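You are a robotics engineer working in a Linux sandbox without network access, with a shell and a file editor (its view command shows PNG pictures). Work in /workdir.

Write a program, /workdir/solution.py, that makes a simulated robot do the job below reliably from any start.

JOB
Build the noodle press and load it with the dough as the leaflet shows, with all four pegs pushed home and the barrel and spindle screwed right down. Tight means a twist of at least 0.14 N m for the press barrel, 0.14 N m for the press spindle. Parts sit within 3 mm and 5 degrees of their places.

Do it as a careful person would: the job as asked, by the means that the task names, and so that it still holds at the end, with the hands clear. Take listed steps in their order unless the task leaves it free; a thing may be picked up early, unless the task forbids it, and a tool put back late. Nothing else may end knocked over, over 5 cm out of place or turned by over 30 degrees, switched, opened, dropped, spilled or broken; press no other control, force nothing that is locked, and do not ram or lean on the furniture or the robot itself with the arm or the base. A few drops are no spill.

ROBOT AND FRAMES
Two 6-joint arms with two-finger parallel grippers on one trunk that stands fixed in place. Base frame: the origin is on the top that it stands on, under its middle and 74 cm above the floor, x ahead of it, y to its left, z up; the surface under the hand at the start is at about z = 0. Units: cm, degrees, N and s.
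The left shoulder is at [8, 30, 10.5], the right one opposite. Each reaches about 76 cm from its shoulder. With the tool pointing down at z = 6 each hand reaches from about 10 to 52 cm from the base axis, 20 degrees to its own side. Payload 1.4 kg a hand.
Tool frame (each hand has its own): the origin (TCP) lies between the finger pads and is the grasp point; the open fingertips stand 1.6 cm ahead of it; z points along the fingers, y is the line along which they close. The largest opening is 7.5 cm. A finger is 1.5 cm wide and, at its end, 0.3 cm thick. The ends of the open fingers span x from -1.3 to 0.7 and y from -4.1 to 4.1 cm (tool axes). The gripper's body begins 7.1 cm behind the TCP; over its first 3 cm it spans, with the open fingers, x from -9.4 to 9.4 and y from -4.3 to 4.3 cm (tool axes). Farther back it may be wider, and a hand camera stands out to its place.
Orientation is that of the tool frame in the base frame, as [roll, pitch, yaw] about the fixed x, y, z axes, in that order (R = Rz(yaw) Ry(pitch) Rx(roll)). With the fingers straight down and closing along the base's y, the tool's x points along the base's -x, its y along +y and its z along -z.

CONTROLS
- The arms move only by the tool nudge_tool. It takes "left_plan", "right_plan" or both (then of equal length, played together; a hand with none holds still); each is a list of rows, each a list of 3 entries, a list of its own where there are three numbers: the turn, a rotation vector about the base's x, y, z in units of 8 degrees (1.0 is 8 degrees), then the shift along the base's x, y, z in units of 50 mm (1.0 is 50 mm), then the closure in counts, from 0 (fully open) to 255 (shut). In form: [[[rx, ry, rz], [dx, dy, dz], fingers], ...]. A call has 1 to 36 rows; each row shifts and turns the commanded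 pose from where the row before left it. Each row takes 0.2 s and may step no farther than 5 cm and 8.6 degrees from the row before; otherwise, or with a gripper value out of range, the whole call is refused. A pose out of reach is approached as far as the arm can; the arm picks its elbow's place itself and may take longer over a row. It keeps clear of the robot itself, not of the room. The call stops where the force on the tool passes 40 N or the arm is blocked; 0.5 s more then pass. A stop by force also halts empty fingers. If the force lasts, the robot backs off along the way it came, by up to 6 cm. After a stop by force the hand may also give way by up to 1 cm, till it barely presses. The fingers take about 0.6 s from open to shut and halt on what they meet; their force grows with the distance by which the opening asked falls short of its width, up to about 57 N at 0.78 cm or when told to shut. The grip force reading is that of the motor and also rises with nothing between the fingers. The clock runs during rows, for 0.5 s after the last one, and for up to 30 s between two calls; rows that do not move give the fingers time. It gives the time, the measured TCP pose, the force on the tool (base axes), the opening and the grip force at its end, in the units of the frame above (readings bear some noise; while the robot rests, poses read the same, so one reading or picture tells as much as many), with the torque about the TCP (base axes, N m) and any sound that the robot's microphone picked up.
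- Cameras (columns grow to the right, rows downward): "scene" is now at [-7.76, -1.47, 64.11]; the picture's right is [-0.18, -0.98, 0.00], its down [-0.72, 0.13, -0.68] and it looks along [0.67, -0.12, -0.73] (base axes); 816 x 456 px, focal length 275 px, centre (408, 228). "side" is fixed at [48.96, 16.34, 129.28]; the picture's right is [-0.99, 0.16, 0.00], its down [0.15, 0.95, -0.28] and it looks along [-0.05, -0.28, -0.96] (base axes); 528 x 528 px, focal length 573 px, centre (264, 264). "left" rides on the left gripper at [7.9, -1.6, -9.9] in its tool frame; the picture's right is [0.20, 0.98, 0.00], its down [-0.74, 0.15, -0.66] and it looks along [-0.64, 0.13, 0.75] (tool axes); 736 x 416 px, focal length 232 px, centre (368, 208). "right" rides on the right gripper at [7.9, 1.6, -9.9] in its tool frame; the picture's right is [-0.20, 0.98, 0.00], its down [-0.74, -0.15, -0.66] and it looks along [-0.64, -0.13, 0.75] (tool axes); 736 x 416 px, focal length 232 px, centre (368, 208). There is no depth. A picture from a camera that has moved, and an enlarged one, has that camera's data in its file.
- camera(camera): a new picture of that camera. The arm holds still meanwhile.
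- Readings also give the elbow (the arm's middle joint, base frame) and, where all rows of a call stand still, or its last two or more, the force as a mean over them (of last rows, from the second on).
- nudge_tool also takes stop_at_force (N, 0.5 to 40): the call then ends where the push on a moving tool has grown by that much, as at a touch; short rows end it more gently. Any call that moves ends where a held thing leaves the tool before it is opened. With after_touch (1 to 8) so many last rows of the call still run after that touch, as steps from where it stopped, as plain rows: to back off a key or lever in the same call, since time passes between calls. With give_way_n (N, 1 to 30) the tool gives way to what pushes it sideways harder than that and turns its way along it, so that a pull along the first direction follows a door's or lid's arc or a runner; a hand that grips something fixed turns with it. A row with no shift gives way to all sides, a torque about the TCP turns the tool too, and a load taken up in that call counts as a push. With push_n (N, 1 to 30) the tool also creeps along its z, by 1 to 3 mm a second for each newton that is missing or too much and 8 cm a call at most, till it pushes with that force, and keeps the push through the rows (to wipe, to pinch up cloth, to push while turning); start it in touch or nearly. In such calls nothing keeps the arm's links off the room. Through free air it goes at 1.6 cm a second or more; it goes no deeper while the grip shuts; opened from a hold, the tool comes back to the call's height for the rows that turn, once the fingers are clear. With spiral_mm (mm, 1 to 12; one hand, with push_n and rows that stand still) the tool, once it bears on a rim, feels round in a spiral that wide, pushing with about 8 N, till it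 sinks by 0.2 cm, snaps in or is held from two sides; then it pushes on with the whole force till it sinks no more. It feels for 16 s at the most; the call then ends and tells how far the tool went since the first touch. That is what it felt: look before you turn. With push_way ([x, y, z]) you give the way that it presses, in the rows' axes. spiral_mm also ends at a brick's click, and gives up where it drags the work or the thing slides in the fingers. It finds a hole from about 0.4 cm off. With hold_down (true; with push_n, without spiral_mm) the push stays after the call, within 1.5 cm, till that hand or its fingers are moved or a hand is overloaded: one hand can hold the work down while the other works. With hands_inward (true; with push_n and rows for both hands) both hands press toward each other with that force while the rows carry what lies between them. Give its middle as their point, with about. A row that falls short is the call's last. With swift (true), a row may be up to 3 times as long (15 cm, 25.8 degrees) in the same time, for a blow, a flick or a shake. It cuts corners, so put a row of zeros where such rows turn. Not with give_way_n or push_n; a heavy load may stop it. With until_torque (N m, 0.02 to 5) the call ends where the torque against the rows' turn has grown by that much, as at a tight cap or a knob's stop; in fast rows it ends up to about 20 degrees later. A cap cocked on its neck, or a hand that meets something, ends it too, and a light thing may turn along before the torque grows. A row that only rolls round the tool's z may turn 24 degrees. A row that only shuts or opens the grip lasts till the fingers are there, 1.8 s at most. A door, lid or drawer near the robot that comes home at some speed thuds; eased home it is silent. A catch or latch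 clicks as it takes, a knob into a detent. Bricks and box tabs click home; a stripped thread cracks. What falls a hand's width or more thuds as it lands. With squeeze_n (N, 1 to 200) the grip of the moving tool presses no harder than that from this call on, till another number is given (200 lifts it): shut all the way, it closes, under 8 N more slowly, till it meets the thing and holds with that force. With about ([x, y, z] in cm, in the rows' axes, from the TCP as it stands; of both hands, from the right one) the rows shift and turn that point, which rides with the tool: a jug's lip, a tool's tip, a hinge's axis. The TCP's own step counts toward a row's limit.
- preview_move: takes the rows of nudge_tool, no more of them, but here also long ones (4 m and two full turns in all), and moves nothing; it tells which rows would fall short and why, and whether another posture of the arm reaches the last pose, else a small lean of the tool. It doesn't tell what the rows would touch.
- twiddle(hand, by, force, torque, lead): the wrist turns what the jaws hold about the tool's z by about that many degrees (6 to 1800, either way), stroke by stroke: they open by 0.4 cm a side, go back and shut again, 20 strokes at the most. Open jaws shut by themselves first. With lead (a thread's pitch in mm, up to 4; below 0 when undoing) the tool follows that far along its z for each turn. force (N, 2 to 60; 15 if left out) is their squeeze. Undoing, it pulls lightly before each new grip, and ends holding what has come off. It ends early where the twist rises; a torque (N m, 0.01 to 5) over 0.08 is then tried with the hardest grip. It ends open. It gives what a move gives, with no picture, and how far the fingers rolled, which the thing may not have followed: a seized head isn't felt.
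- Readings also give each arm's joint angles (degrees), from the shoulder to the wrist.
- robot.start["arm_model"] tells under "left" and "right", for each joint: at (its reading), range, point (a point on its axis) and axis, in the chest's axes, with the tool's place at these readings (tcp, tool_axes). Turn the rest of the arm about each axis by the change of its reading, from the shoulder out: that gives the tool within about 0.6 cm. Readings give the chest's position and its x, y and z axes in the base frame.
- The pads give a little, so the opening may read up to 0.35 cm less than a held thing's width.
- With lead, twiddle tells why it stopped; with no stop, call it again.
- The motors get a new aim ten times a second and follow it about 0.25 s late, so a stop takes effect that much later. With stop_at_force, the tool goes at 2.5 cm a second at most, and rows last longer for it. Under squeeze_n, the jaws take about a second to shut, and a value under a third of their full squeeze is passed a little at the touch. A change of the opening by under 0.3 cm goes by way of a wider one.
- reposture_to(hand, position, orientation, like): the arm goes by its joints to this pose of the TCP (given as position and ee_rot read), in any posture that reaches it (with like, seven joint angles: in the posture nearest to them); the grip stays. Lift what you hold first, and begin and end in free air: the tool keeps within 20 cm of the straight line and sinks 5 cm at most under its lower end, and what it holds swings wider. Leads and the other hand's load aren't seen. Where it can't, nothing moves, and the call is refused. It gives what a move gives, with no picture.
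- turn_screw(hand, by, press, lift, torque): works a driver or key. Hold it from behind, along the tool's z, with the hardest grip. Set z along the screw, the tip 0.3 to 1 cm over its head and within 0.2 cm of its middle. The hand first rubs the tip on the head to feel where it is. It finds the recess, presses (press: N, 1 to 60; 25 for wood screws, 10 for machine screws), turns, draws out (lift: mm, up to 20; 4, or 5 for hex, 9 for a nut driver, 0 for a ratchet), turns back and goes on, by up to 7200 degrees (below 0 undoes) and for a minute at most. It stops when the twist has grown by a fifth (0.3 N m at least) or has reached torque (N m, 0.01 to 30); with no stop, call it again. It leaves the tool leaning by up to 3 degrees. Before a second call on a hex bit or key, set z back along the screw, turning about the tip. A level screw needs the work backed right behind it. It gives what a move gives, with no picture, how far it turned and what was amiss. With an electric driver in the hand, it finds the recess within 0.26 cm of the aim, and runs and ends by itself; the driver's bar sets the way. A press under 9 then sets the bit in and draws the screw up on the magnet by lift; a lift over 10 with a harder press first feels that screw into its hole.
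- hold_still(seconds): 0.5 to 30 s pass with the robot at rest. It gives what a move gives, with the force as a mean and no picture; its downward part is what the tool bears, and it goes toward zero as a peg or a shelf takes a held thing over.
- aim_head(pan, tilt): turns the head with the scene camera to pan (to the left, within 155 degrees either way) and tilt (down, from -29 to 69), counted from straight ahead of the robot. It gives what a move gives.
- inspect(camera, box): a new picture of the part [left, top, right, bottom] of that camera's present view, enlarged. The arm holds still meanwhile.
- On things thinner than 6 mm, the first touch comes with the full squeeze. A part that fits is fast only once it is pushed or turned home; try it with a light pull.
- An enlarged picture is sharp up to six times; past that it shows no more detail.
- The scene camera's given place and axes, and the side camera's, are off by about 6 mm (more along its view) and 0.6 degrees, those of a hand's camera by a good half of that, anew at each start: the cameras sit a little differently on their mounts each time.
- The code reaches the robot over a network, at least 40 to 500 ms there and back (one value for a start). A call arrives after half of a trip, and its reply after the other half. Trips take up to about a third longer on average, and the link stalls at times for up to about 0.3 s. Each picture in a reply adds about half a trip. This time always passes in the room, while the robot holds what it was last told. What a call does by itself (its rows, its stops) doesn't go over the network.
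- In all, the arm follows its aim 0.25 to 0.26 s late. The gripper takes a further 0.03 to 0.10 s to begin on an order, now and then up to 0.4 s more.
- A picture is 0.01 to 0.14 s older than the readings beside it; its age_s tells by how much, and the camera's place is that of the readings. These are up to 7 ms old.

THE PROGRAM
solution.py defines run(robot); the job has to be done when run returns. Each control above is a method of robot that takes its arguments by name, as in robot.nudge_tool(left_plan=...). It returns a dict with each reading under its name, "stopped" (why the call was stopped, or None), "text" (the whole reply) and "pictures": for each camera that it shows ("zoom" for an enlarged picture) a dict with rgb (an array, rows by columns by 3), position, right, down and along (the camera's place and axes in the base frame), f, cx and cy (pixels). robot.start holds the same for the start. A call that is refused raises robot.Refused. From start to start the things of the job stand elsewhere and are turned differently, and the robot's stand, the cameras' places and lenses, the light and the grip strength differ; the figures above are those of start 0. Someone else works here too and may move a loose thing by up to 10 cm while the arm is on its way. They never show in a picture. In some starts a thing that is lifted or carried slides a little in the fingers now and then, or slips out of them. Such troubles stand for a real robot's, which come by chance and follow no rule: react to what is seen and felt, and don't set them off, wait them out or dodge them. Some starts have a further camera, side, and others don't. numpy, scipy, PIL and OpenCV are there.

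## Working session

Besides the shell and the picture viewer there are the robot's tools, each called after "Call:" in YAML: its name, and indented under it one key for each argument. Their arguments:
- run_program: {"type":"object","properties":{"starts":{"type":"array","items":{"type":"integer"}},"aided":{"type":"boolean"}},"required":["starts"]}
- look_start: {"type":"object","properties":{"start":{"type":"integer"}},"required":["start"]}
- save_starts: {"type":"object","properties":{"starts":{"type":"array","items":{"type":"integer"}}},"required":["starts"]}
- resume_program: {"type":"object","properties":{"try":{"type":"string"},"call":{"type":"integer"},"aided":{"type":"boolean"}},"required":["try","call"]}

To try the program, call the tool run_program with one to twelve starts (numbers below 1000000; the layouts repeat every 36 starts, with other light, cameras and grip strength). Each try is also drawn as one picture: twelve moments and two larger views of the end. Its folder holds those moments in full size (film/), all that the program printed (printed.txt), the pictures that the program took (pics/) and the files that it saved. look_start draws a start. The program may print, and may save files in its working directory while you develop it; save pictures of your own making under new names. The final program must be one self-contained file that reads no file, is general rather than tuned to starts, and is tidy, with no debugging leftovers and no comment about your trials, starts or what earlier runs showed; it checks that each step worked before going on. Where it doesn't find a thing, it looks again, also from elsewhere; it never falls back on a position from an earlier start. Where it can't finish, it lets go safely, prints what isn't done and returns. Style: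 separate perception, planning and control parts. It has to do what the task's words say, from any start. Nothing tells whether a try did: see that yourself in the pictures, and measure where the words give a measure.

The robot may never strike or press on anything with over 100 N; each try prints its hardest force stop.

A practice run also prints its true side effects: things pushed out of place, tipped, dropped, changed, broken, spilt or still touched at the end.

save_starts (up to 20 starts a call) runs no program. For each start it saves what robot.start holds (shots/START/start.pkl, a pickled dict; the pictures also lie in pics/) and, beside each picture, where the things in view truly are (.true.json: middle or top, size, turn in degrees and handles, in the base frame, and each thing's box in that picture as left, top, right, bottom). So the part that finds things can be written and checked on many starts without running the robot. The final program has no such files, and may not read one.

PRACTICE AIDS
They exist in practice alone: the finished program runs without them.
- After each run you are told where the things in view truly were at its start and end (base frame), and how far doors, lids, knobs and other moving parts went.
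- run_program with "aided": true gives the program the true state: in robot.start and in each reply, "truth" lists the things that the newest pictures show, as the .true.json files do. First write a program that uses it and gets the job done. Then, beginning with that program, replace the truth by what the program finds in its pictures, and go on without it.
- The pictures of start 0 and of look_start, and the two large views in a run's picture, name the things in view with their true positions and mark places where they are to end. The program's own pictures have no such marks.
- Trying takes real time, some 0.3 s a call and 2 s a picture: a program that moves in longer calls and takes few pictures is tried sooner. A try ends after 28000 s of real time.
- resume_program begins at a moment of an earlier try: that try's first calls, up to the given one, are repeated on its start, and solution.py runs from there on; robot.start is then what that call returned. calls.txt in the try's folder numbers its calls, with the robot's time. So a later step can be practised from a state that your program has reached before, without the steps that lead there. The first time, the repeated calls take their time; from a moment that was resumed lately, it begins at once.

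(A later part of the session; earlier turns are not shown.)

```bash
cd /workdir; cat src/54_planner.py src/60_arm.py
```

```text
# A move: an arm takes a part by a hold; put is where it sets it down for a new grip, if it has to.
Move = namedtuple('Move', 'cost arm part take put')
# A turning: each stroke begins with the grip at this heading on the press and turns clockwise by span.
Turning = namedtuple('Turning', 'cost arm grip heading span')


def heading_for_bar(bar, first):
    """The heading at or just after first at which the fingers close on the spindle's knob or on its bar's ends."""
    knob = first - max(0.0, (first - bar + 12) % 180 - 24)
    ends = first - max(0.0, (first - bar + 95) % 180 - 5)
    return max(knob, ends)


def total(hold):
    return hold.cost + hold.grip.cost


def gap_to_base(poses, points):
    """About the least level gap between points and a base, for many poses or many sets of points."""
    local = np.abs(apply(inverse(poses), points))
    return np.maximum(local[..., 0] - 11.5, local[..., 1] - 5.5).min(-1)


def feasible(holds, count):
    return sorted((hold for hold in holds if np.isfinite(hold.cost)), key=total)[:count]


class Planner:
    """Chooses the press's site, and the arm and the grip for each part."""
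    PARK = np.r_[-30, FOLDED]
    REGRIP = 3.5      # what it costs to put a part down and take it anew

    def __init__(self, world, arms):
        self.world, self.arms = world, arms
        self.site = None
        self.reserved = None      # poses of the base that no part may be set down near
        self.shunned = []         # poses of a tool at which something has gone wrong in this step

    def bodies(self, arm, without=()):
        """What is in an arm's way while the other one is parked."""
        other, = (one for one in self.arms if one is not arm)
        return self.world.bodies(without) + [(arm_shape(other.model, self.PARK), ORIGIN)]

    def on_table(self, arm, part, T, grips):
        return holds_on_table(arm.model, self.bodies(arm, [part]), part.kind, T, grips, self.shunned)

    def at_seat(self, arm, seat, grips):
        return holds_at_seat(arm.model, self.bodies(arm), self.world.one(BASE).T, seat, grips, self.shunned)

    def choose_site(self):
        """A place for the base between the trays, at which the arms can do every step."""
        base, trays = self.world.one(BASE), self.world.trays()
        sites = np.array([shift(x, y, 0) @ rot_z(90 + 0.7 * azimuth((x - 6, y)) + turn)
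                          for x in np.arange(29, 42, 1.5) for y in np.arange(-16, 24, 1.0)
                          for turn in (-30, -20, -10, 0, 10, 20, 30)])
        skins = apply(sites, BASE.skin)
        x, y = sites[:, 0, 3], sites[:, 1, 3]
        turn = np.arctan2(sites[:, 1, 0], sites[:, 0, 0]) / RAD - 90 - 0.7 * np.arctan2(y, x - 6) / RAD
        gap = Obstacles([(tray.shape, tray.T) for tray in trays]).gap(skins)
        cost = ((x - 34) / 3.5) ** 2 + (y / 9) ** 2 + (turn / 12) ** 2 + 0.5 * (3 - gap) ** 2
        cost[(gap < 0.8) | (self.world.floor_at(skins).max(1) > 0)] = np.inf
        for part in self.world.things:
            if part.kind in KIT and part is not base:
                cost += 1.5 * self.crowds_site(sites, part)
        best = np.inf, None
        for _ in range(14):
            k = cost.argmin()
            if np.isinf(cost[k]) or cost[k] > best[0] - 6:
                break
            work = self.work_at(sites[k])
            best = min(best, (0.5 * cost[k] + work, sites[k]), key=lambda pair: pair[0])
            cost[(np.hypot(x - x[k], y - y[k]) < 2.5) & (abs(turn - turn[k]) < 5)] = np.inf
        if best[1] is None:
            raise Stuck('there is no place on the table at which the arms can build the press')
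        self.site = best[1]

    @staticmethod
    def crowds_site(sites, part):
        """Whether a part is in the way of a press at each of these sites."""
        return gap_to_base(sites, apply(part.T, part.kind.skin)) < (1.5 if part.kind is POST else 3.0)

    def in_the_way(self, way):
        """The parts that the base would come too near on a way, or at its end."""
        found = []
        for part in self.world.things:
            if part.kind in KIT and part.kind is not BASE:
                gaps = gap_to_base(way, apply(part.T, part.kind.skin))
                if gaps.min() < min(1.5, gaps[0] - 0.2) or self.crowds_site(way[-1], part):
                    found.append(part)
        return found

    def way_for_base(self):
        """Level poses that lead the base to the site, past as few parts as may be."""
        base = self.world.one(BASE)
        start = shift(*base.T[:2, 3], 0) @ rot_z(yaw_of(base.T))
        fixed = Obstacles(self.world.bodies([thing for thing in self.world.things if thing.kind in KIT]))
        turn = wrap(yaw_of(self.site) - yaw_of(start), 180)
        middle = (start[:3, 3] + self.site[:3, 3]) / 2
        best = np.inf, None
        for turn, aside, share in itertools.product((turn, turn - np.copysign(180, turn)), grid((-8, -8), (8, 8), 4),
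                                                    (0.5, 0, 1)):
            via = shift(middle + aside) @ rot_z(yaw_of(start) + share * turn)
            goal = shift(self.site[:3, 3]) @ rot_z(yaw_of(start) + turn)
            way = np.r_[start[None], straight(start, via, 2), straight(via, goal, 2)]
            cost = 0.1 * length(aside) + 0.02 * abs(turn) + 0.3 * abs(share - 0.5)
            if abs(turn) < 115 and cost < best[0]:
                gaps = fixed.gap(apply(shift(HOVER * UP) @ way, BASE.skin))
                cost += 30 * (gaps.min() < min(0.7, gaps[0] - 0.2))
                cost += sum(30 if part.kind is POST else 2 for part in self.in_the_way(way))
                best = min(best, (cost, way), key=lambda pair: pair[0])
        self.reserved = best[1]
        return best[1]

    def move_along(self, way):
        """The move that brings the base farthest along a way; it is put down on the last of the poses given."""
        base = self.world.one(BASE)
        flat = self.world.floor_at(apply(way, BASE.skin)).max(1) == 0
        best = Move(np.inf, None, base, None, None)
        for arm in self.arms:
            room = Room(arm.model, self.bodies(arm, [base]))
            for take in feasible(self.on_table(arm, base, base.T, BASE.grips), 120):
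                tools = way @ inverse(base.T) @ take.tool
                costs = np.maximum(room.reach_cost(tools)[1], room.reach_cost(shift(HOVER * UP) @ tools)[1])
                ends = np.flatnonzero(np.isfinite(np.cumsum(costs)) & flat)
                if len(ends) and ends[-1] > 0:
                    end = ends[-1] + 1
                    cost = total(take) + costs[:end].max() + (end < len(way)) * (4 + 6 * (1 - end / len(way)))
                    if cost < best.cost:
                        cost += room.cost(shift(0.5 * HOVER * UP) @ tools[:end], OPEN).max()
                        best = min(best, Move(cost, arm, base, take, way[:end]), key=lambda move: move.cost)
        if np.isinf(best.cost):
            raise Stuck('no arm can bring the base between the arms')
        return best

    def work_at(self, site):
        """How awkward all steps together are with the base at a site, even if it turns a little there."""
        world = World()
        world.things = self.world.trays() + [Thing(BASE, site)]
        trial, work = Planner(world, self.arms), 0.0
        for seat in LEAFLET_ORDER:
            for turn in (-5, 2, 0) if seat.kind is BEAM else (0,):
                world.one(BASE).T = site @ rot_z(turn)
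                work += min(total(hold) for arm in self.arms for hold in trial.at_seat(arm, seat, seat.kind.grips))
            world.set_seat(seat, seat.pose)
            try:
                work += total(trial.pinch_for(seat)[1]) if seat.kind is PEG else 0
                work += trial.turning_for(seat).cost - 2 if seat.kind in TURNING_GRIPS else 0
            except Stuck:
                return np.inf
            if np.isinf(work):
                break
        return work

    def spots(self, part, away_from_site=1.5):
        """Poses at which a part could stand free, and how tight it is there."""
        kind = part.kind
        places = grid((6, -56), (62, 56), 3.5)
        yaws = np.arange(0, kind.period or 1, 20)
        poses = (shift(places)[:, None] @ rot_z(yaws)).reshape(-1, 4, 4)
        floors = self.world.floor_at(apply(poses, kind.skin))
        poses[:, 2, 3] = floors.max(1)
        skins = apply(poses, kind.skin)
        gap = Obstacles(self.world.bodies([part])).gap(skins)
        from_site = gap_to_base(self.site, skins)
        from_way = np.min([gap_to_base(T, skins) for T in self.reserved], 0)
        free = (np.ptp(floors, axis=1) == 0) & (gap > 1.0) & (from_site > away_from_site) & (from_way > 2.2)
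        return poses[free], (0.4 * (3 - gap) + 2 * np.exp(-from_site / 6))[free]

    def reach_costs(self, arm, kind, poses, holds):
        """For each hold's grip and each pose, a first guess at the cost from the arm's reach alone."""
        turns = kind.turns[::2] if len(kind.turns) > 2 else kind.turns
        room = Room(arm.model, [])
        return np.array([total(hold) + room.reach_cost(poses[:, None] @ turns @ hold.grip.pose)[1].min(1)
                         for hold in holds]).reshape(len(holds), len(poses))

    def regrip(self, part, takes, gives, away_from_site=1.5):
        """The best move that takes a part by one of takes, and sets it down for one of gives."""
        poses, cost = self.spots(part, away_from_site)
        cost = cost + 0.01 * np.linalg.norm(poses[:, :3, 3] - part.T[:3, 3], axis=1)
        guess = cost.copy()
        for holds in (takes, gives):
            guess += np.concatenate([self.reach_costs(arm, part.kind, poses, holds[arm]) for arm in holds]
                                    + [np.full((1, len(poses)), np.inf)]).min(0)
        best = Move(np.inf, None, part, None, None)
        for tried in range(70):
            k = guess.argmin()
            if np.isinf(guess[k]) or (tried > 12 and guess[k] > best.cost - 1.0):
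                break
            guess += 0.25 * (np.linalg.norm(poses[:, :3, 3] - poses[k, :3, 3], axis=1) < 6)
            guess[k] = np.inf
            put, again = (min(((total(a) + b.cost, arm, a, b) for arm in holds if holds[arm] for a, b in
                               zip(holds[arm], self.on_table(arm, part, poses[k], [h.grip for h in holds[arm]]))),
                              key=lambda option: option[0]) for holds in (takes, gives))
            if put[0] + again[0] + cost[k] < best.cost:
                best = Move(put[0] + again[0] + cost[k], put[1], part, put[2], poses[k])
        return best

    def spot_for(self, arm):
        """A place near by at which an arm can set down the part that it holds."""
        part = arm.held
        poses, cost = self.spots(part, -20 if part.kind is BASE else 1.5)
        cost = cost + 0.05 * np.linalg.norm(poses[:, :3, 3] - arm.tool[:3, 3], axis=1)
        cost += self.reach_costs(arm, part.kind, poses, [Hold(0, arm.grip, None, None, None)])[0]
        for k in np.argsort(cost)[:80]:
            if np.isfinite(self.on_table(arm, part, poses[k], [arm.grip])[0].cost):
                return poses[k]
        raise Stuck('there is no place to set the %s down' % part.kind.name)

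    def next_move(self, parts, gives):
        """The first move toward having one of parts in a hand by one of the grips of gives."""
        options, takes = [], {}
        for part in parts:
            holds = {arm: self.on_table(arm, part, part.T, part.kind.grips) for arm in self.arms}
            takes[part] = {arm: feasible(holds[arm], 6) for arm in self.arms}
            options += [Move(total(take) + give.cost, arm, part, take, None)
                        for arm in gives for take, give in zip(holds[arm], gives[arm])]
        best = min(options, key=lambda move: move.cost)
        ends = {arm: feasible(gives[arm], 4) for arm in gives}
        if any(ends.values()) and best.cost > min(total(hold) for holds in ends.values() for hold in holds) + self.REGRIP:
            handy = sorted((part for part in parts if any(takes[part].values())),
                           key=lambda part: min(total(hold) for holds in takes[part].values() for hold in holds))
            for part in handy[:2]:
                move = self.regrip(part, takes[part], ends)
                best = min(best, move._replace(cost=move.cost + self.REGRIP - 1.5), key=lambda move: move.cost)
        if np.isinf(best.cost):
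            raise Stuck('no arm can take the %s and bring it to its place' % parts[0].kind.name)
        return best

    def move_to_seat(self, seat):
        parts = self.world.all(seat.kind)
        if not parts:
            raise Stuck('the %s is not found' % seat.name)
        return self.next_move(parts, {arm: self.at_seat(arm, seat, seat.kind.grips) for arm in self.arms})

    def pinch_for(self, seat):
        """The arm and the hold for pushing a peg home."""
        T = self.world.one(BASE).T @ seat.pose
        options = [(arm, hold) for arm in self.arms
                   for hold in best_holds(Room(arm.model, self.bodies(arm)), PINCHES, T[None], [], self.shunned)]
        arm, hold = min(options, key=lambda option: total(option[1]))
        if np.isinf(hold.cost):
            raise Stuck('no arm can push the %s home' % seat.name)
        return arm, hold

    def turning_for(self, seat):
        """The best way to screw a part down, stroke by stroke."""
        kind, step = seat.kind, 7.5
        places = self.world.one(BASE).T @ shift(np.outer((0, seat.drop), UP)) @ seat.pose
        headings = np.arange(0, 360, step)
        options = []
        for arm in self.arms:
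            room = Room(arm.model, self.bodies(arm, [seat]), [(kind.shape, places[1])])
            for grip in TURNING_GRIPS[kind]:
                tools = places[:, None] @ rot_z(headings) @ grip.pose
                costs = room.cost(tools.reshape(-1, 4, 4), opening_for(grip.width, 0.6)).reshape(2, -1).max(0)
                for span in (105, 97.5, 90) if kind is SPINDLE else (60, 52.5, 45):
                    worst = np.max([np.roll(costs, k) for k in range(int(span / step) + 1)], 0)
                    k = worst.argmin()
                    options.append(Turning(worst[k] + grip.cost + 120 / span, arm, grip, headings[k], span))
        best = min(options, key=lambda option: option.cost)
        if np.isinf(best.cost):
            raise Stuck('no arm can screw the %s down' % seat.name)
        return best

    def move_off_site(self, part):
        """A move that sets a part down away from the site, handy for its own step."""
        seat = next(seat for seat in LEAFLET_ORDER if seat.kind is part.kind)
        takes = {arm: feasible(self.on_table(arm, part, part.T, part.kind.grips), 6) for arm in self.arms}
        gives = {arm: feasible(holds_at_seat(arm.model, [], self.site, seat, part.kind.grips), 6) for arm in self.arms}
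        move = self.regrip(part, takes, gives, 4.5) if any(takes.values()) else None
        if move is None or np.isinf(move.cost):
            raise Stuck('the %s cannot be moved out of the way' % part.kind.name)
        return move

    def lookouts(self, arm):
        """Postures all round the arm's foot, high over the table, from which to search it."""
        places = [(arm.linkage.foot * [1, 1, 0] + radius * rot_z(bearing)[:3, 0] + 16 * UP, bearing)
                  for radius in (21, 30, 40) for bearing in np.arange(-100, 101, 20)]
        tools = [hand_at(place, bearing + turn, 10) for place, bearing in places for turn in (0, -70, 70)]
        return self.roomy(arm, np.array(tools))

    def roomy(self, arm, tools):
        """The postures for those poses of the tool that are far from all things, the easiest first."""
        room = Room(arm.model, self.bodies(arm))
        q, cost = room.reach_cost(tools)
        q, cost = q[np.isfinite(cost)], (cost + 0.03 * np.arange(len(cost)))[np.isfinite(cost)]
        if not len(q):
            return q
        roomy = np.all(room.leeway(q, OPEN, None) > [2.9, 8], 1)
        return q[roomy][np.argsort(cost[roomy])]

    def viewpoints(self, arm, target, variant):
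        """Postures high over the table from which the hand camera sees a point, the roomiest first."""
        foot = arm.linkage.foot
        tilt, swing, roll, aside = ((8, 0, 0, 0), (22, 14, 30, 25), (15, -14, -30, -25), (30, 0, 0, 40))[variant]
        tools = []
        for radius, extra in itertools.product((22, 27, 33), (0, -12, 12, -30, 30)):
            place = foot + radius * rot_z(azimuth(target - foot) + aside + extra)[:3, 0]
            place[2] = 14 + tilt / 5
            tools.append(hand_at(place, azimuth(target - place), tilt) @ rot_x(swing) @ rot_z(roll))
        return self.roomy(arm, np.array(tools))


# ======================================================================
# Control: one arm
# ======================================================================

class Mishap(Exception):
    """Something went otherwise than planned; a new look and another try may mend it."""

    def __init__(self, text, suspect=None):
        super().__init__(text)
        self.suspect = suspect      # a thing that isn't where it was thought to be


class Arm:
    """Moves an arm to true poses, making up for the lag of its joints."""
    ROW = np.array([3.8, 6.5, 12.0])      # cm, degrees of the tool and degrees of a joint in a row at full pace
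    GIVE = np.array([0.72, 0.72, 0.72, 5.7, 5.7, 5.7])      # degrees that a joint gives for each N m

    def __init__(self, robot, side):
        self.robot, self.side, self.model = robot, side, ArmModel(side)
        self.linkage = self.model.linkage
        self.q = None
        self.read(robot.start)
        self.command = self.linkage.tool(self.q)
        self.aim = self.q                   # the posture last asked for
        self.sense = np.zeros(6)            # the way that each joint last turned
        self.friction = np.array([0.22, 0.3, 0.25, 0.4, 0.27, 0.27])
        self.trim = np.zeros(6)
        self.fingers = 0
        self.held = None                    # a thing whose pose is given in the tool's frame
        self.grip = None
        self.fingers_seen = False

    def read(self, reply):
        roll, pitch, yaw = reply[self.side + '_ee_rot']
        q = self.linkage.solve(shift(reply[self.side + '_position']) @ rot_z(yaw) @ rot_y(pitch) @ rot_x(roll))
        if not np.isfinite(q).all():
            q = np.delete(reply[self.side + '_joint angles'], 2)
        if self.q is not None:
            self.model.travel(self.q, q)
        self.q, self.opening = q, reply[self.side + '_opening']
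        self.torque = np.array(reply[self.side + '_wrist_torque'])

    @property
    def tool(self):
        return self.model.tool(self.q)

    def carry(self, thing):
        self.held = thing
        self.model.load = thing.kind.weight if thing else 0.0

    def load_points(self):
        return apply(self.held.T, self.held.kind.skin) if self.held else None

    def droop(self, q):
        return self.GIVE * (self.linkage.gravity(q, self.model.load) - self.linkage.gravity(q, 0.0))

    def send(self, commands, **options):
        """Plays commanded poses, one to a row. A few rows that the robot cuts short are passed over."""
        patience = 4
        while len(commands):
            commands = self.within_rows(commands)
            some = commands[:36]
            steps = step_between(np.r_[self.command[None], some[:-1]], some)
            rows = [[(step[:3] / (8 * RAD)).tolist(), (step[3:] / 5).tolist(), self.fingers] for step in steps]
            reply = self.robot.nudge_tool(**{self.side + '_plan': rows}, **options)
            self.read(reply)
            stopped, short = reply['stopped'], re.search(r'out of reach.*?row (\d+)', reply['text'])
            self.command = self.linkage.tool(self.q - self.droop(self.q)) if stopped or short else some[-1]
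            commands = commands[int(short[1]) + 1 if short else 36:]
            patience -= bool(short)
            if short and not (patience and len(commands)):
                stopped = 'the arm fell short of a pose'
            if self.held and (self.opening < self.grip.width - self.held.kind.give - 1.0 or 'left the tool' in (stopped or '')):
                self.carry(None)
                stopped = stopped or 'the part has left the fingers'
            if stopped:
                self.aim, self.trim, self.sense = self.q, np.zeros(6), np.zeros(6)
                self.command = self.linkage.tool(self.q - self.droop(self.q))
                raise Mishap(stopped)

    def timed(self, postures, pace):
        """Postures for rows along a chain of postures, starting and ending gently."""
        fine = np.concatenate([np.linspace(a, b, int(np.abs(b - a).max() / 2) + 1, endpoint=False)
                               for a, b in zip(postures, postures[1:])] + [postures[-1:]])
        tools = self.linkage.tool(fine)
        steps = step_between(tools[:-1], tools[1:])
        sizes = np.c_[np.linalg.norm(steps[:, 3:], axis=1), np.linalg.norm(steps[:, :3], axis=1) / RAD,
                      np.abs(np.diff(fine, axis=0)).max(1)]
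        clock = np.r_[0, np.cumsum((sizes / self.ROW).max(1) / pace + 1e-9)]
        for count in itertools.count(1):
            speeds = np.minimum(1, np.minimum(np.arange(1, count + 1), np.arange(count, 0, -1)) / 3.5)
            if speeds.sum() >= clock[-1]:
                times = np.cumsum(speeds) * clock[-1] / speeds.sum()
                return np.stack([np.interp(times, clock, column) for column in fine.T], 1)

    def follow(self, postures, pace=1.0, free=True, **options):
        """Goes through postures. free says that the move ends touching nothing, so that its lag tells something."""
        start = self.aim
        rows = self.timed(np.r_[start[None], postures], pace)
        lags, anchor = [], start
        for q in rows:
            turned = np.abs(q - anchor) > 0.07
            self.sense = np.where(turned, np.sign(q - anchor), self.sense)
            anchor = np.where(turned, q, anchor)
            lags.append(self.friction * self.sense + self.trim * np.exp(-(length(q - start) / 25) ** 2))
        self.trim = lags[-1] - self.friction * self.sense
        self.aim = rows[-1]
        commands = self.linkage.tool(rows + lags - self.droop(rows))
        self.send(np.r_[commands, commands[-1:]], **options)
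        if free:
            miss, far = self.aim - self.q, np.abs(self.aim - start) > 2
            lesson = np.clip(0.2 * miss * self.sense, -0.06, 0.06) * far
            self.friction = np.clip(self.friction + lesson, 0.08, 0.9)
            unexplained = miss - np.clip(0.5 * miss, -0.2, 0.2)
            self.trim = np.clip(self.trim + unexplained - lesson * self.sense, -3, 3)

    def within_rows(self, commands):
        """The commands, with poses put between those that lie too far apart for one row."""
        chain = np.r_[self.command[None], commands]
        steps = step_between(chain[:-1], chain[1:])
        counts = np.maximum(np.linalg.norm(steps[:, 3:], axis=1) / 4.9, np.linalg.norm(steps[:, :3], axis=1) / RAD / 8.4)
        return np.concatenate([moved(T, np.outer(np.arange(1, n + 1) / n, step))
                               for T, step, n in zip(chain, steps, counts.astype(int) + 1)])

    def trace(self, poses, pace=0.4, free=True, **options):
        """Moves the tool through true poses."""
        postures = self.model.solve(poses)
        if np.any(self.linkage.margin(postures) < -3):
            raise Mishap('a pose is out of reach')
        self.follow(postures, pace, free, **options)

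    def slide(self, T, pace=0.4, free=True, **options):
        """Moves the tool straight to a true pose."""
        self.trace(straight(self.model.tool(self.aim), T), pace, free, **options)

    def shake_loose(self):
        """Rocks the joints less and less, which leaves them in the middle of their friction's play."""
        swing = np.outer((1, -0.8, 0.6, -0.45, 0.3, -0.15, 0, 0), (2 * self.friction + 0.2) * (1, 1, -1, 1, 1, 1))
        self.sense = np.zeros(6)
        self.send(self.linkage.tool(self.aim + self.trim - self.droop(self.aim) + swing))
        self.trim = np.clip(self.trim + 0.8 * (self.aim - self.q), -3, 3)

    def settle(self, T, tolerance=0.1, tries=3):
        """Slides to a pose in free air, and corrects what the joints' friction leaves over."""
        self.slide(T)
        for _ in range(tries):
            if self.off(T) < tolerance:
                break
            self.shake_loose()

    def off(self, T):
        """How far the fingers, and what they hold, are from where they would be with the tool at T."""
        points = np.array([(0, -3, 1), (0, 3, 1)])
        if self.held:
            points = np.r_[points, apply(self.held.T, self.held.shape.vertices())]
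        return np.linalg.norm(apply(self.tool, points) - apply(T, points), axis=1).max()

    def set_opening(self, opening):
        """The fingers take this opening during the next move."""
        self.fingers = int(round(255 * (1 - min(opening, OPEN) / OPEN)))

    def open(self, opening):
        self.set_opening(opening)
        self.send(np.array([self.command] * 2))

    def shut(self, squeeze):
        self.fingers = 255
        for _ in range(4):
            before = self.opening
            self.send(np.array([self.command] * 3), squeeze_n=squeeze)
            if squeeze > 8 or abs(self.opening - before) < 0.05:
                break
```

```bash
cd /workdir; cat src/70_skills.py src/80_job.py
```

```text
# ======================================================================
# Control: taking, carrying and setting down
# ======================================================================

class Hands:
    """The skills that move parts about the table."""

    def __init__(self, robot):
        self.robot, self.world = robot, World()
        self.arms = [Arm(robot, 'left'), Arm(robot, 'right')]
        self.eyes = Eyes(robot, self.world, self.arms)
        self.planner = Planner(self.world, self.arms)

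    def fold_arms(self):
        """Draws both arms in and up, out of the scene camera's way, before anything is known of the table."""
        for arm in self.arms:
            heading = arm.q[0]
            arm.set_opening(OPEN)
            for posture in ([heading, -18, 85, 80, 90, 0], np.r_[heading, FOLDED], Planner.PARK):
                arm.follow(np.array([posture]))

    def travel(self, arm, goal, opening=None):
        """Goes to a posture by a free way; the other arm makes room first."""
        for other in self.arms:
            if other is not arm:
                self.park(other)
        self.go(arm, goal, opening)

    def room(self, arm):
        other = self.other(arm)
        return Room(arm.model, self.world.bodies() + [(arm_shape(other.model, other.q), ORIGIN)])

    def go(self, arm, goal, opening=None):
        way = self.room(arm).route(arm.aim, goal, max(arm.opening, opening or 0), arm.load_points())
        if opening:
            arm.set_opening(opening)
        arm.follow(way[1:], 0.7 if arm.held else 1.0)

    def other(self, arm):
        return self.arms[1 - self.arms.index(arm)]

    @staticmethod
    def is_parked(arm):
        return np.abs(arm.aim - Planner.PARK).max() < 2

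    def park(self, arm):
        if not self.is_parked(arm):
            self.go(arm, Planner.PARK)

    def calibrate(self, arm):
        """Lets the hand camera see the table from several postures, to learn the arm's errors."""
        tray = self.world.one(FRAME_TRAY if arm.side == 'left' else FITTINGS_TRAY)
        base = self.world.one(BASE) or tray
        good = 0
        for target, variant in ((tray, 0), (tray, 1), (base, 2), (base, 1), (tray, 2), (base, 0), (tray, 3)):
            for posture in self.planner.viewpoints(arm, target.centre, variant)[:1]:
                self.travel(arm, posture, OPEN)
                if not arm.fingers_seen:
                    arm.fingers_seen = self.eyes.calibrate_fingers(arm)
                good += self.eyes.look(arm)
            if good == 4:
                return
        if good < 2:
            raise Stuck('the %s hand camera does not show the things on the table' % arm.side)

    def search(self, spots, blind):
        """Searches with the hands' cameras while parts are missing, first where the scene camera is blind."""
        worth = np.where(blind, 1.0, 0.06)
        options = self.world.missing() and [(arm, q, self.eyes.near_sight(arm, q, spots))
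                                            for arm in self.arms for q in self.planner.lookouts(arm)]
        for _ in range(16):
            if not self.world.missing() or not options:
                return
            gains = [worth @ shown * (0.7 if self.is_parked(arm) else 1.0) for arm, _, shown in options]
            arm, q, shown = options.pop(int(np.argmax(gains)))
            worth[shown] *= 0.15
            try:
                self.travel(arm, q, OPEN)
            except Stuck:
                continue
            self.eyes.search_near(arm)

    def take_stock(self, suspect=None):
        """Gets both hands empty and out of the way, and looks where everything is."""
        for arm in self.arms:
            if not self.is_parked(arm):
                self.planner.shunned.append(arm.tool)
                arm.slide(self.room(arm).way_out(arm.tool, arm.opening, arm.load_points()))
            if arm.held:
                self.put_down(arm, self.planner.spot_for(arm))
        for arm in self.arms:
            self.park(arm)
        if suspect in self.world.things:
            self.world.things.remove(suspect)
        self.search(*self.eyes.review_table())

    def approach(self, arm, part, hold):
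        """Brings the open hand before a part and looks at it; gives the hold as it is now."""
        opening = opening_for(hold.grip.width)
        self.travel(arm, arm.model.solve(hold.back), opening)
        for _ in range(3):
            before = part.T
            if not self.eyes.look(arm, part, apply(part.T, part.shape.vertices()) if part.kind.bulk < 12 else None):
                raise Mishap('the %s is not where it was' % part.kind.name, part)
            motion = part.T @ inverse(before)
            hold = hold._replace(tool=motion @ hold.tool, back=motion @ hold.back, part=motion @ hold.part)
            move, turn = distance_between(arm.tool, hold.back)
            if move > 1.5 or turn > 12:
                raise Mishap('the %s is not as it was' % part.kind.name)
            if move < 0.6 and turn < 4:
                break
            arm.slide(hold.back)
        return hold

    def pick(self, arm, part, hold):
        kind, hold = part.kind, self.approach(arm, part, hold)
        way_in = step_between(hold.tool, hold.back)
        arm.settle(moved(hold.tool, way_in * 0.4), 0.15, 2)
        arm.slide(moved(hold.tool, way_in * 0.03), 0.2)
        if arm.off(hold.tool) > 0.3:
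            arm.slide(moved(hold.tool, way_in * 0.03), 0.2)
        if kind is BASE:      # its ring is so low that the fingertips have to rest on the board
            arm.slide(shift(-0.4 * UP) @ hold.tool, 0.1, False)
        arm.shut(kind.squeeze)
        if not -0.55 - kind.give < arm.opening - hold.grip.width < 0.35:
            gripped = arm.opening
            arm.open(opening_for(max(gripped, hold.grip.width)))
            arm.slide(hold.back)
            raise Mishap('the fingers shut to %.1f cm on the %s' % (gripped, kind.name))
        planned = inverse(hold.grip.pose)
        off = step_between(planned, inverse(arm.tool) @ hold.part) * [0, 1, 0, 1, 0, 1]
        self.world.things.remove(part)
        part.T, arm.grip = moved(planned, off), hold.grip
        arm.carry(part)
        arm.slide(shift(lift_for(kind) * UP) @ hold.tool, 0.15 if kind is BASE else 0.3)

    def present_grip(self, arm):
        return [arm.grip._replace(pose=inverse(arm.held.T))]

    def put_down(self, arm, T):
        """Sets the held part on the table at T."""
        part = arm.held
        hold, = self.planner.on_table(arm, part, T, [arm.grip])
        if np.isinf(hold.cost):
            raise Mishap('the %s cannot be set down there' % part.kind.name)
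        above = shift(lift_for(part.kind) * UP) @ hold.part
        self.travel(arm, arm.model.solve(above @ inverse(part.T)))
        if not self.eyes.look(arm):
            raise Mishap('the %s is not seen in the hand' % part.kind.name)
        tool = hold.part @ inverse(part.T)
        arm.settle(shift(0.8 * UP) @ tool, 0.3, 2)
        arm.slide(shift(-0.12 * UP) @ tool, 0.15, False)
        self.release(arm, tool @ inverse(hold.tool) @ hold.back, FINGER_GAP)
        part.T = hold.part
        self.world.things.append(part)

    def release(self, arm, back, gap):
        """Lets the surface take the held part's weight, opens, and backs off."""
        arm.carry(None)
        arm.follow(arm.aim[None], 0.2, False)
        arm.open(opening_for(arm.grip.width, gap))
        arm.slide(back)

    def make(self, move):
        self.pick(move.arm, move.part, move.take)
        if move.put is not None:
            self.put_down(move.arm, move.put)


# ======================================================================
# Control: building the press
# ======================================================================

class Fitting:
    """A held part on its way into a seat; distances count from the seat, along the entry."""

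    def __init__(self, arm, press, seat, hold):
        self.arm, self.press, self.seat, self.part = arm, press, seat, arm.held
        self.place = shift(-seat.drop * seat.entry) @ inverse(press.T) @ hold.part
        self.back = inverse(hold.tool) @ hold.back
        self.standoff = seat.travel + STANDOFF

    @property
    def entry(self):
        return self.press.T[:3, :3] @ self.seat.entry

    def part_at(self, distance):
        return self.press.T @ shift(distance * self.seat.entry) @ self.place

    def tool_at(self, distance):
        return self.part_at(distance) @ inverse(self.part.T)

    def distance(self):
        return ((self.arm.tool @ self.part.T)[:3, 3] - self.part_at(0)[:3, 3]) @ self.entry

    def focus(self):
        """Points round the spot where part and press meet."""
        corners = self.part.shape.vertices()
        depth = corners @ self.place[:3, :3].T @ self.seat.entry
        nose = corners[depth < depth.min() + 2.9]
        return np.concatenate([apply(self.part_at(distance), nose) for distance in (self.standoff, self.standoff - 3)])


class Builder(Hands):
    """The skills that put the parts together."""
    TURNING_SQUEEZE = 14.0
    TIGHT = 0.2      # N m, with room for the error of the reading

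    @property
    def press(self):
        return self.world.one(BASE)

    def carry_base(self, move):
        """Carries the base level and just over the table, since its ring gives little to hold."""
        arm, base, way = move.arm, move.part, move.put
        start = base.T
        self.pick(arm, base, move.take)
        tools = way @ inverse(start) @ move.take.part @ inverse(base.T)
        arm.trace(shift(HOVER * UP) @ tools, 0.25)
        arm.slide(shift(0.6 * UP) @ tools[-1], 0.15)
        arm.slide(shift(-0.1 * UP) @ tools[-1], 0.1, False)
        self.release(arm, shift(BACK_OFF * UP) @ tools[-1], FINGER_GAP)
        base.T = way[-1]
        self.world.things.append(base)
        if not self.eyes.look(arm, base):
            raise Mishap('the base is not where it was set down', base)

    def place_base(self):
        """Brings the base to the site, where both arms reach round it."""
        for _ in range(12):
            way = self.planner.way_for_base()
            move, turn = distance_between(way[0], way[-1])
            arrived = move < 1.5 and turn < 6
            obstacles = self.planner.in_the_way(way[:1] if arrived else way)
            if obstacles:
                self.make(self.planner.move_off_site(obstacles[0]))
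            elif arrived:
                self.planner.site = self.press.T
                return
            else:
                self.carry_base(self.planner.move_along(way))
        raise Mishap('the base does not get to its site')

    def take_for(self, seat):
        """Takes a part so that it can go into this seat; gives the arm that holds it."""
        for _ in range(4):
            move = self.planner.move_to_seat(seat)
            self.make(move)
            if move.arm.held:
                return move.arm
        raise Mishap('the %s was not got into the hand' % seat.name)

    def line_up(self, fitting):
        """Looks and corrects till the part waits right before its seat."""
        arm, seat = fitting.arm, fitting.seat
        for _ in range(4):
            seen = self.eyes.look(arm, self.press, fitting.focus())
            if not seen:
                raise Mishap('the %s and its place are not both in sight' % seat.name)
            if arm.off(fitting.tool_at(fitting.distance())) < 0.35:
                break
            arm.settle(fitting.tool_at(fitting.standoff), 0.25)
        arm.settle(fitting.tool_at(seat.travel + 0.45), 0.11, 4)

    def wiggle(self, fitting, distance):
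        """Circles a little with the part while it is pushed toward a distance."""
        across = unit(np.cross(fitting.entry, fitting.press.T[:3, 1]))
        angles = np.arange(0, 721, 30)
        offsets = apply(turned_about((0, 0, 0), fitting.entry, angles), [across])[:, 0]
        radii = 0.6 * np.sin(angles / 4 * RAD)
        fitting.arm.trace(shift(offsets * radii[:, None]) @ fitting.tool_at(distance), 0.12, False)

    def push_in(self, fitting):
        """Brings the part from the standoff to where it is let go; tells whether it got there."""
        arm, seat = fitting.arm, fitting.seat
        stops = [d for d in np.arange(seat.travel - 1, seat.drop + 0.6, -3.0)] + [seat.drop - 0.3 * (seat.kind not in (PEG, DOUGH))]
        for stop in stops:
            arm.slide(fitting.tool_at(stop), 0.12 if stop in (stops[0], stops[-1]) else 0.25, False)
            if fitting.distance() > max(stop, seat.drop) + 0.35:
                self.wiggle(fitting, max(stop - 0.3, fitting.distance() - 1.0))
                arm.slide(fitting.tool_at(stop), 0.12, False)
                if fitting.distance() > max(stop, seat.drop) + 0.35:
                    return False
        return True

    def insert(self, arm, seat):
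        """Brings the held part into its seat, and keeps hold of it."""
        hold, = self.planner.at_seat(arm, seat, self.present_grip(arm))
        if np.isinf(hold.cost):
            raise Mishap('the %s cannot be fitted as it is held' % seat.name)
        fitting = Fitting(arm, self.press, seat, hold)
        self.travel(arm, arm.model.solve(fitting.tool_at(fitting.standoff)))
        for _ in range(3):
            self.line_up(fitting)
            if self.push_in(fitting):
                return fitting
            arm.slide(fitting.tool_at(fitting.standoff), 0.25)
        raise Mishap('the %s does not go in' % seat.name)

    def let_go(self, fitting):
        arm, seat = fitting.arm, fitting.seat
        tool = fitting.tool_at(max(fitting.distance(), seat.drop))
        arm.slide(tool, 0.15, False)
        self.release(arm, tool @ fitting.back, 0.5)

    def start_thread(self, fitting):
        """Gives a threaded part its first turn, as far as the arm can go in this grip."""
        arm, tool = fitting.arm, fitting.tool_at(fitting.distance() - 0.2)
        tools = turned_about(fitting.part_at(0)[:3, 3], UP, -np.arange(0, 61, 5.0)) @ tool
        room = Room(arm.model, self.planner.bodies(arm), [(fitting.part.shape, fitting.part_at(fitting.seat.drop))])
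        count = np.isfinite(np.cumsum(room.cost(tools[1:], opening_for(arm.grip.width, 0.5)))).sum()
        if count > 2:
            arm.trace(tools[:count - 1], 0.5, False)
            fitting.place = fitting.place @ rot_z(-5.0 * (count - 2))

    def push_home(self, seat):
        """Pinches a peg's head and its post together, so that no force is left over to shift the press."""
        arm, hold = self.planner.pinch_for(seat)
        tool, back = (inverse(self.press.T) @ T for T in (hold.tool, hold.back))
        self.travel(arm, arm.model.solve(hold.back), OPEN)
        focus = apply(hold.part @ shift(np.outer((-2.5, 0), (1, 0, 0))), PEG.skin).reshape(-1, 3)
        if not self.eyes.look(arm, self.press, focus):
            raise Mishap('the %s is not in sight' % seat.name)
        tool, back = self.press.T @ tool, self.press.T @ back
        inward = -self.press.T[:3, :3] @ seat.entry
        arm.settle(moved(tool, 0.5 * step_between(tool, back)), 0.2, 2)
        arm.settle(tool, 0.15, 2)
        arm.slide(shift(0.6 * inward) @ tool, 0.15, False)
        arm.shut(25)
        arm.shut(45)
        width = arm.opening
        arm.open(OPEN)
        arm.slide(tool, 0.3)
        arm.slide(back)
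        self.world.set_seat(seat, seat.pose)
        self.eyes.look_at_seat(arm, seat, spread(2, 0.2), spread(5, 0.6))
        return width

    def follow_thread(self, arm, seat):
        """Looks how far a threaded part has turned and sunk; gives its height above its seat."""
        turn = 10 if seat.kind is SPINDLE else 0.01
        quality, T = self.eyes.look_at_seat(arm, seat, spread((1, 1, turn), (0.15, 0.15, 0.2)),
                                            spread((2, 2, 4 * turn), (0.3, 0.3, 0.5)))
        if quality < Eyes.SEEN:
            raise Mishap('the %s is not seen on its thread' % seat.name)
        self.world.set_seat(seat, level(T))
        return T[2, 3] - seat.pose[2, 3]

    def screw_down(self, seat):
        """Turns a part stroke by stroke till the fingers slip on it at a good twist."""
        turning = self.planner.turning_for(seat)
        arm, has_bar = turning.arm, seat.kind is SPINDLE
        first, last = turning.heading, turning.heading - turning.span
        opening = opening_for(turning.grip.width, 0.6)

        def arc(start, end):
            axis = self.press.T @ shift(self.world.seated[seat][:3, 3])
            return axis @ rot_z(np.linspace(start, end, 12)) @ turning.grip.pose

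        heading = (first + last) / 2
        before = arc(heading, heading)[0] @ shift(0, 0, -BACK_OFF)
        self.travel(arm, arm.model.solve(before), opening)
        height = self.follow_thread(arm, seat)
        arm.slide(arc(heading, heading)[0])
        squeeze, tight = self.TURNING_SQUEEZE, 0
        for stroke in range(70):
            start = first
            if has_bar:
                start = heading_for_bar(yaw_of(self.world.seated[seat]), first)
            arm.trace(arc(heading, start), 0.9)
            if has_bar or stroke % 5 == 0:
                height = self.follow_thread(arm, seat)
                heading, start = start, heading_for_bar(yaw_of(self.world.seated[seat]), first) if has_bar else first
                if arm.off(arc(start, start)[0]) > 0.2:
                    arm.trace(arc(heading, start))
            arm.shut(squeeze)
            self.stroke_width = arm.opening
            arm.trace(arc(start, last), 0.8, False)
            twist = arm.torque[2]
            arm.open(opening)
            twist, heading = twist - arm.torque[2], last
            self.world.set_seat(seat, shift(-PITCH[seat.kind] * (start - last) / 360 * UP * (height > 0.1))
                                @ self.world.seated[seat] @ rot_z((last - start) * (twist < self.TIGHT)))
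            self.noted(stroke, start - last, height, twist)
            tight = tight + 1 if twist > self.TIGHT else 0
            if tight == 2:
                break
        arm.trace(arc(last, (first + last) / 2))
        arm.slide(arm.tool @ shift(0, 0, -BACK_OFF))
        self.follow_thread(arm, seat)

    def noted(self, *a):
        pass


class Job(Builder):
    TRIES = 7

    def insist(self, step, *details):
        """Does a step; after a mishap it takes stock and tries again."""
        self.planner.shunned, trouble = [], None
        for _ in range(self.TRIES):
            try:
                if trouble:
                    self.take_stock(getattr(trouble, 'suspect', None))
                return step(*details)
            except (Mishap, Stuck) as error:
                trouble = error
                self.note(error)
        raise Stuck(str(trouble))

    def note(self, error):
        pass

    def get_ready(self):
        self.fold_arms()
        self.robot.aim_head(pan=0, tilt=55)
        spots, blind = self.eyes.map_table(self.eyes.survey())
        for arm in self.arms:
            self.calibrate(arm)
        self.search(spots, blind)
        self.planner.choose_site()

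    def fit_part(self, seat):
        arm = self.take_for(seat)
        fitting = self.insert(arm, seat)
        if seat.kind in TURNING_GRIPS:
            self.start_thread(fitting)
        self.let_go(fitting)
        place = shift(seat.drop * seat.entry * (seat.kind is not DOUGH)) @ fitting.place
        self.world.set_seat(seat, place)
        self.eyes.look_at_seat(arm, seat, spread(2, 0.2), spread(5, 0.6))
```

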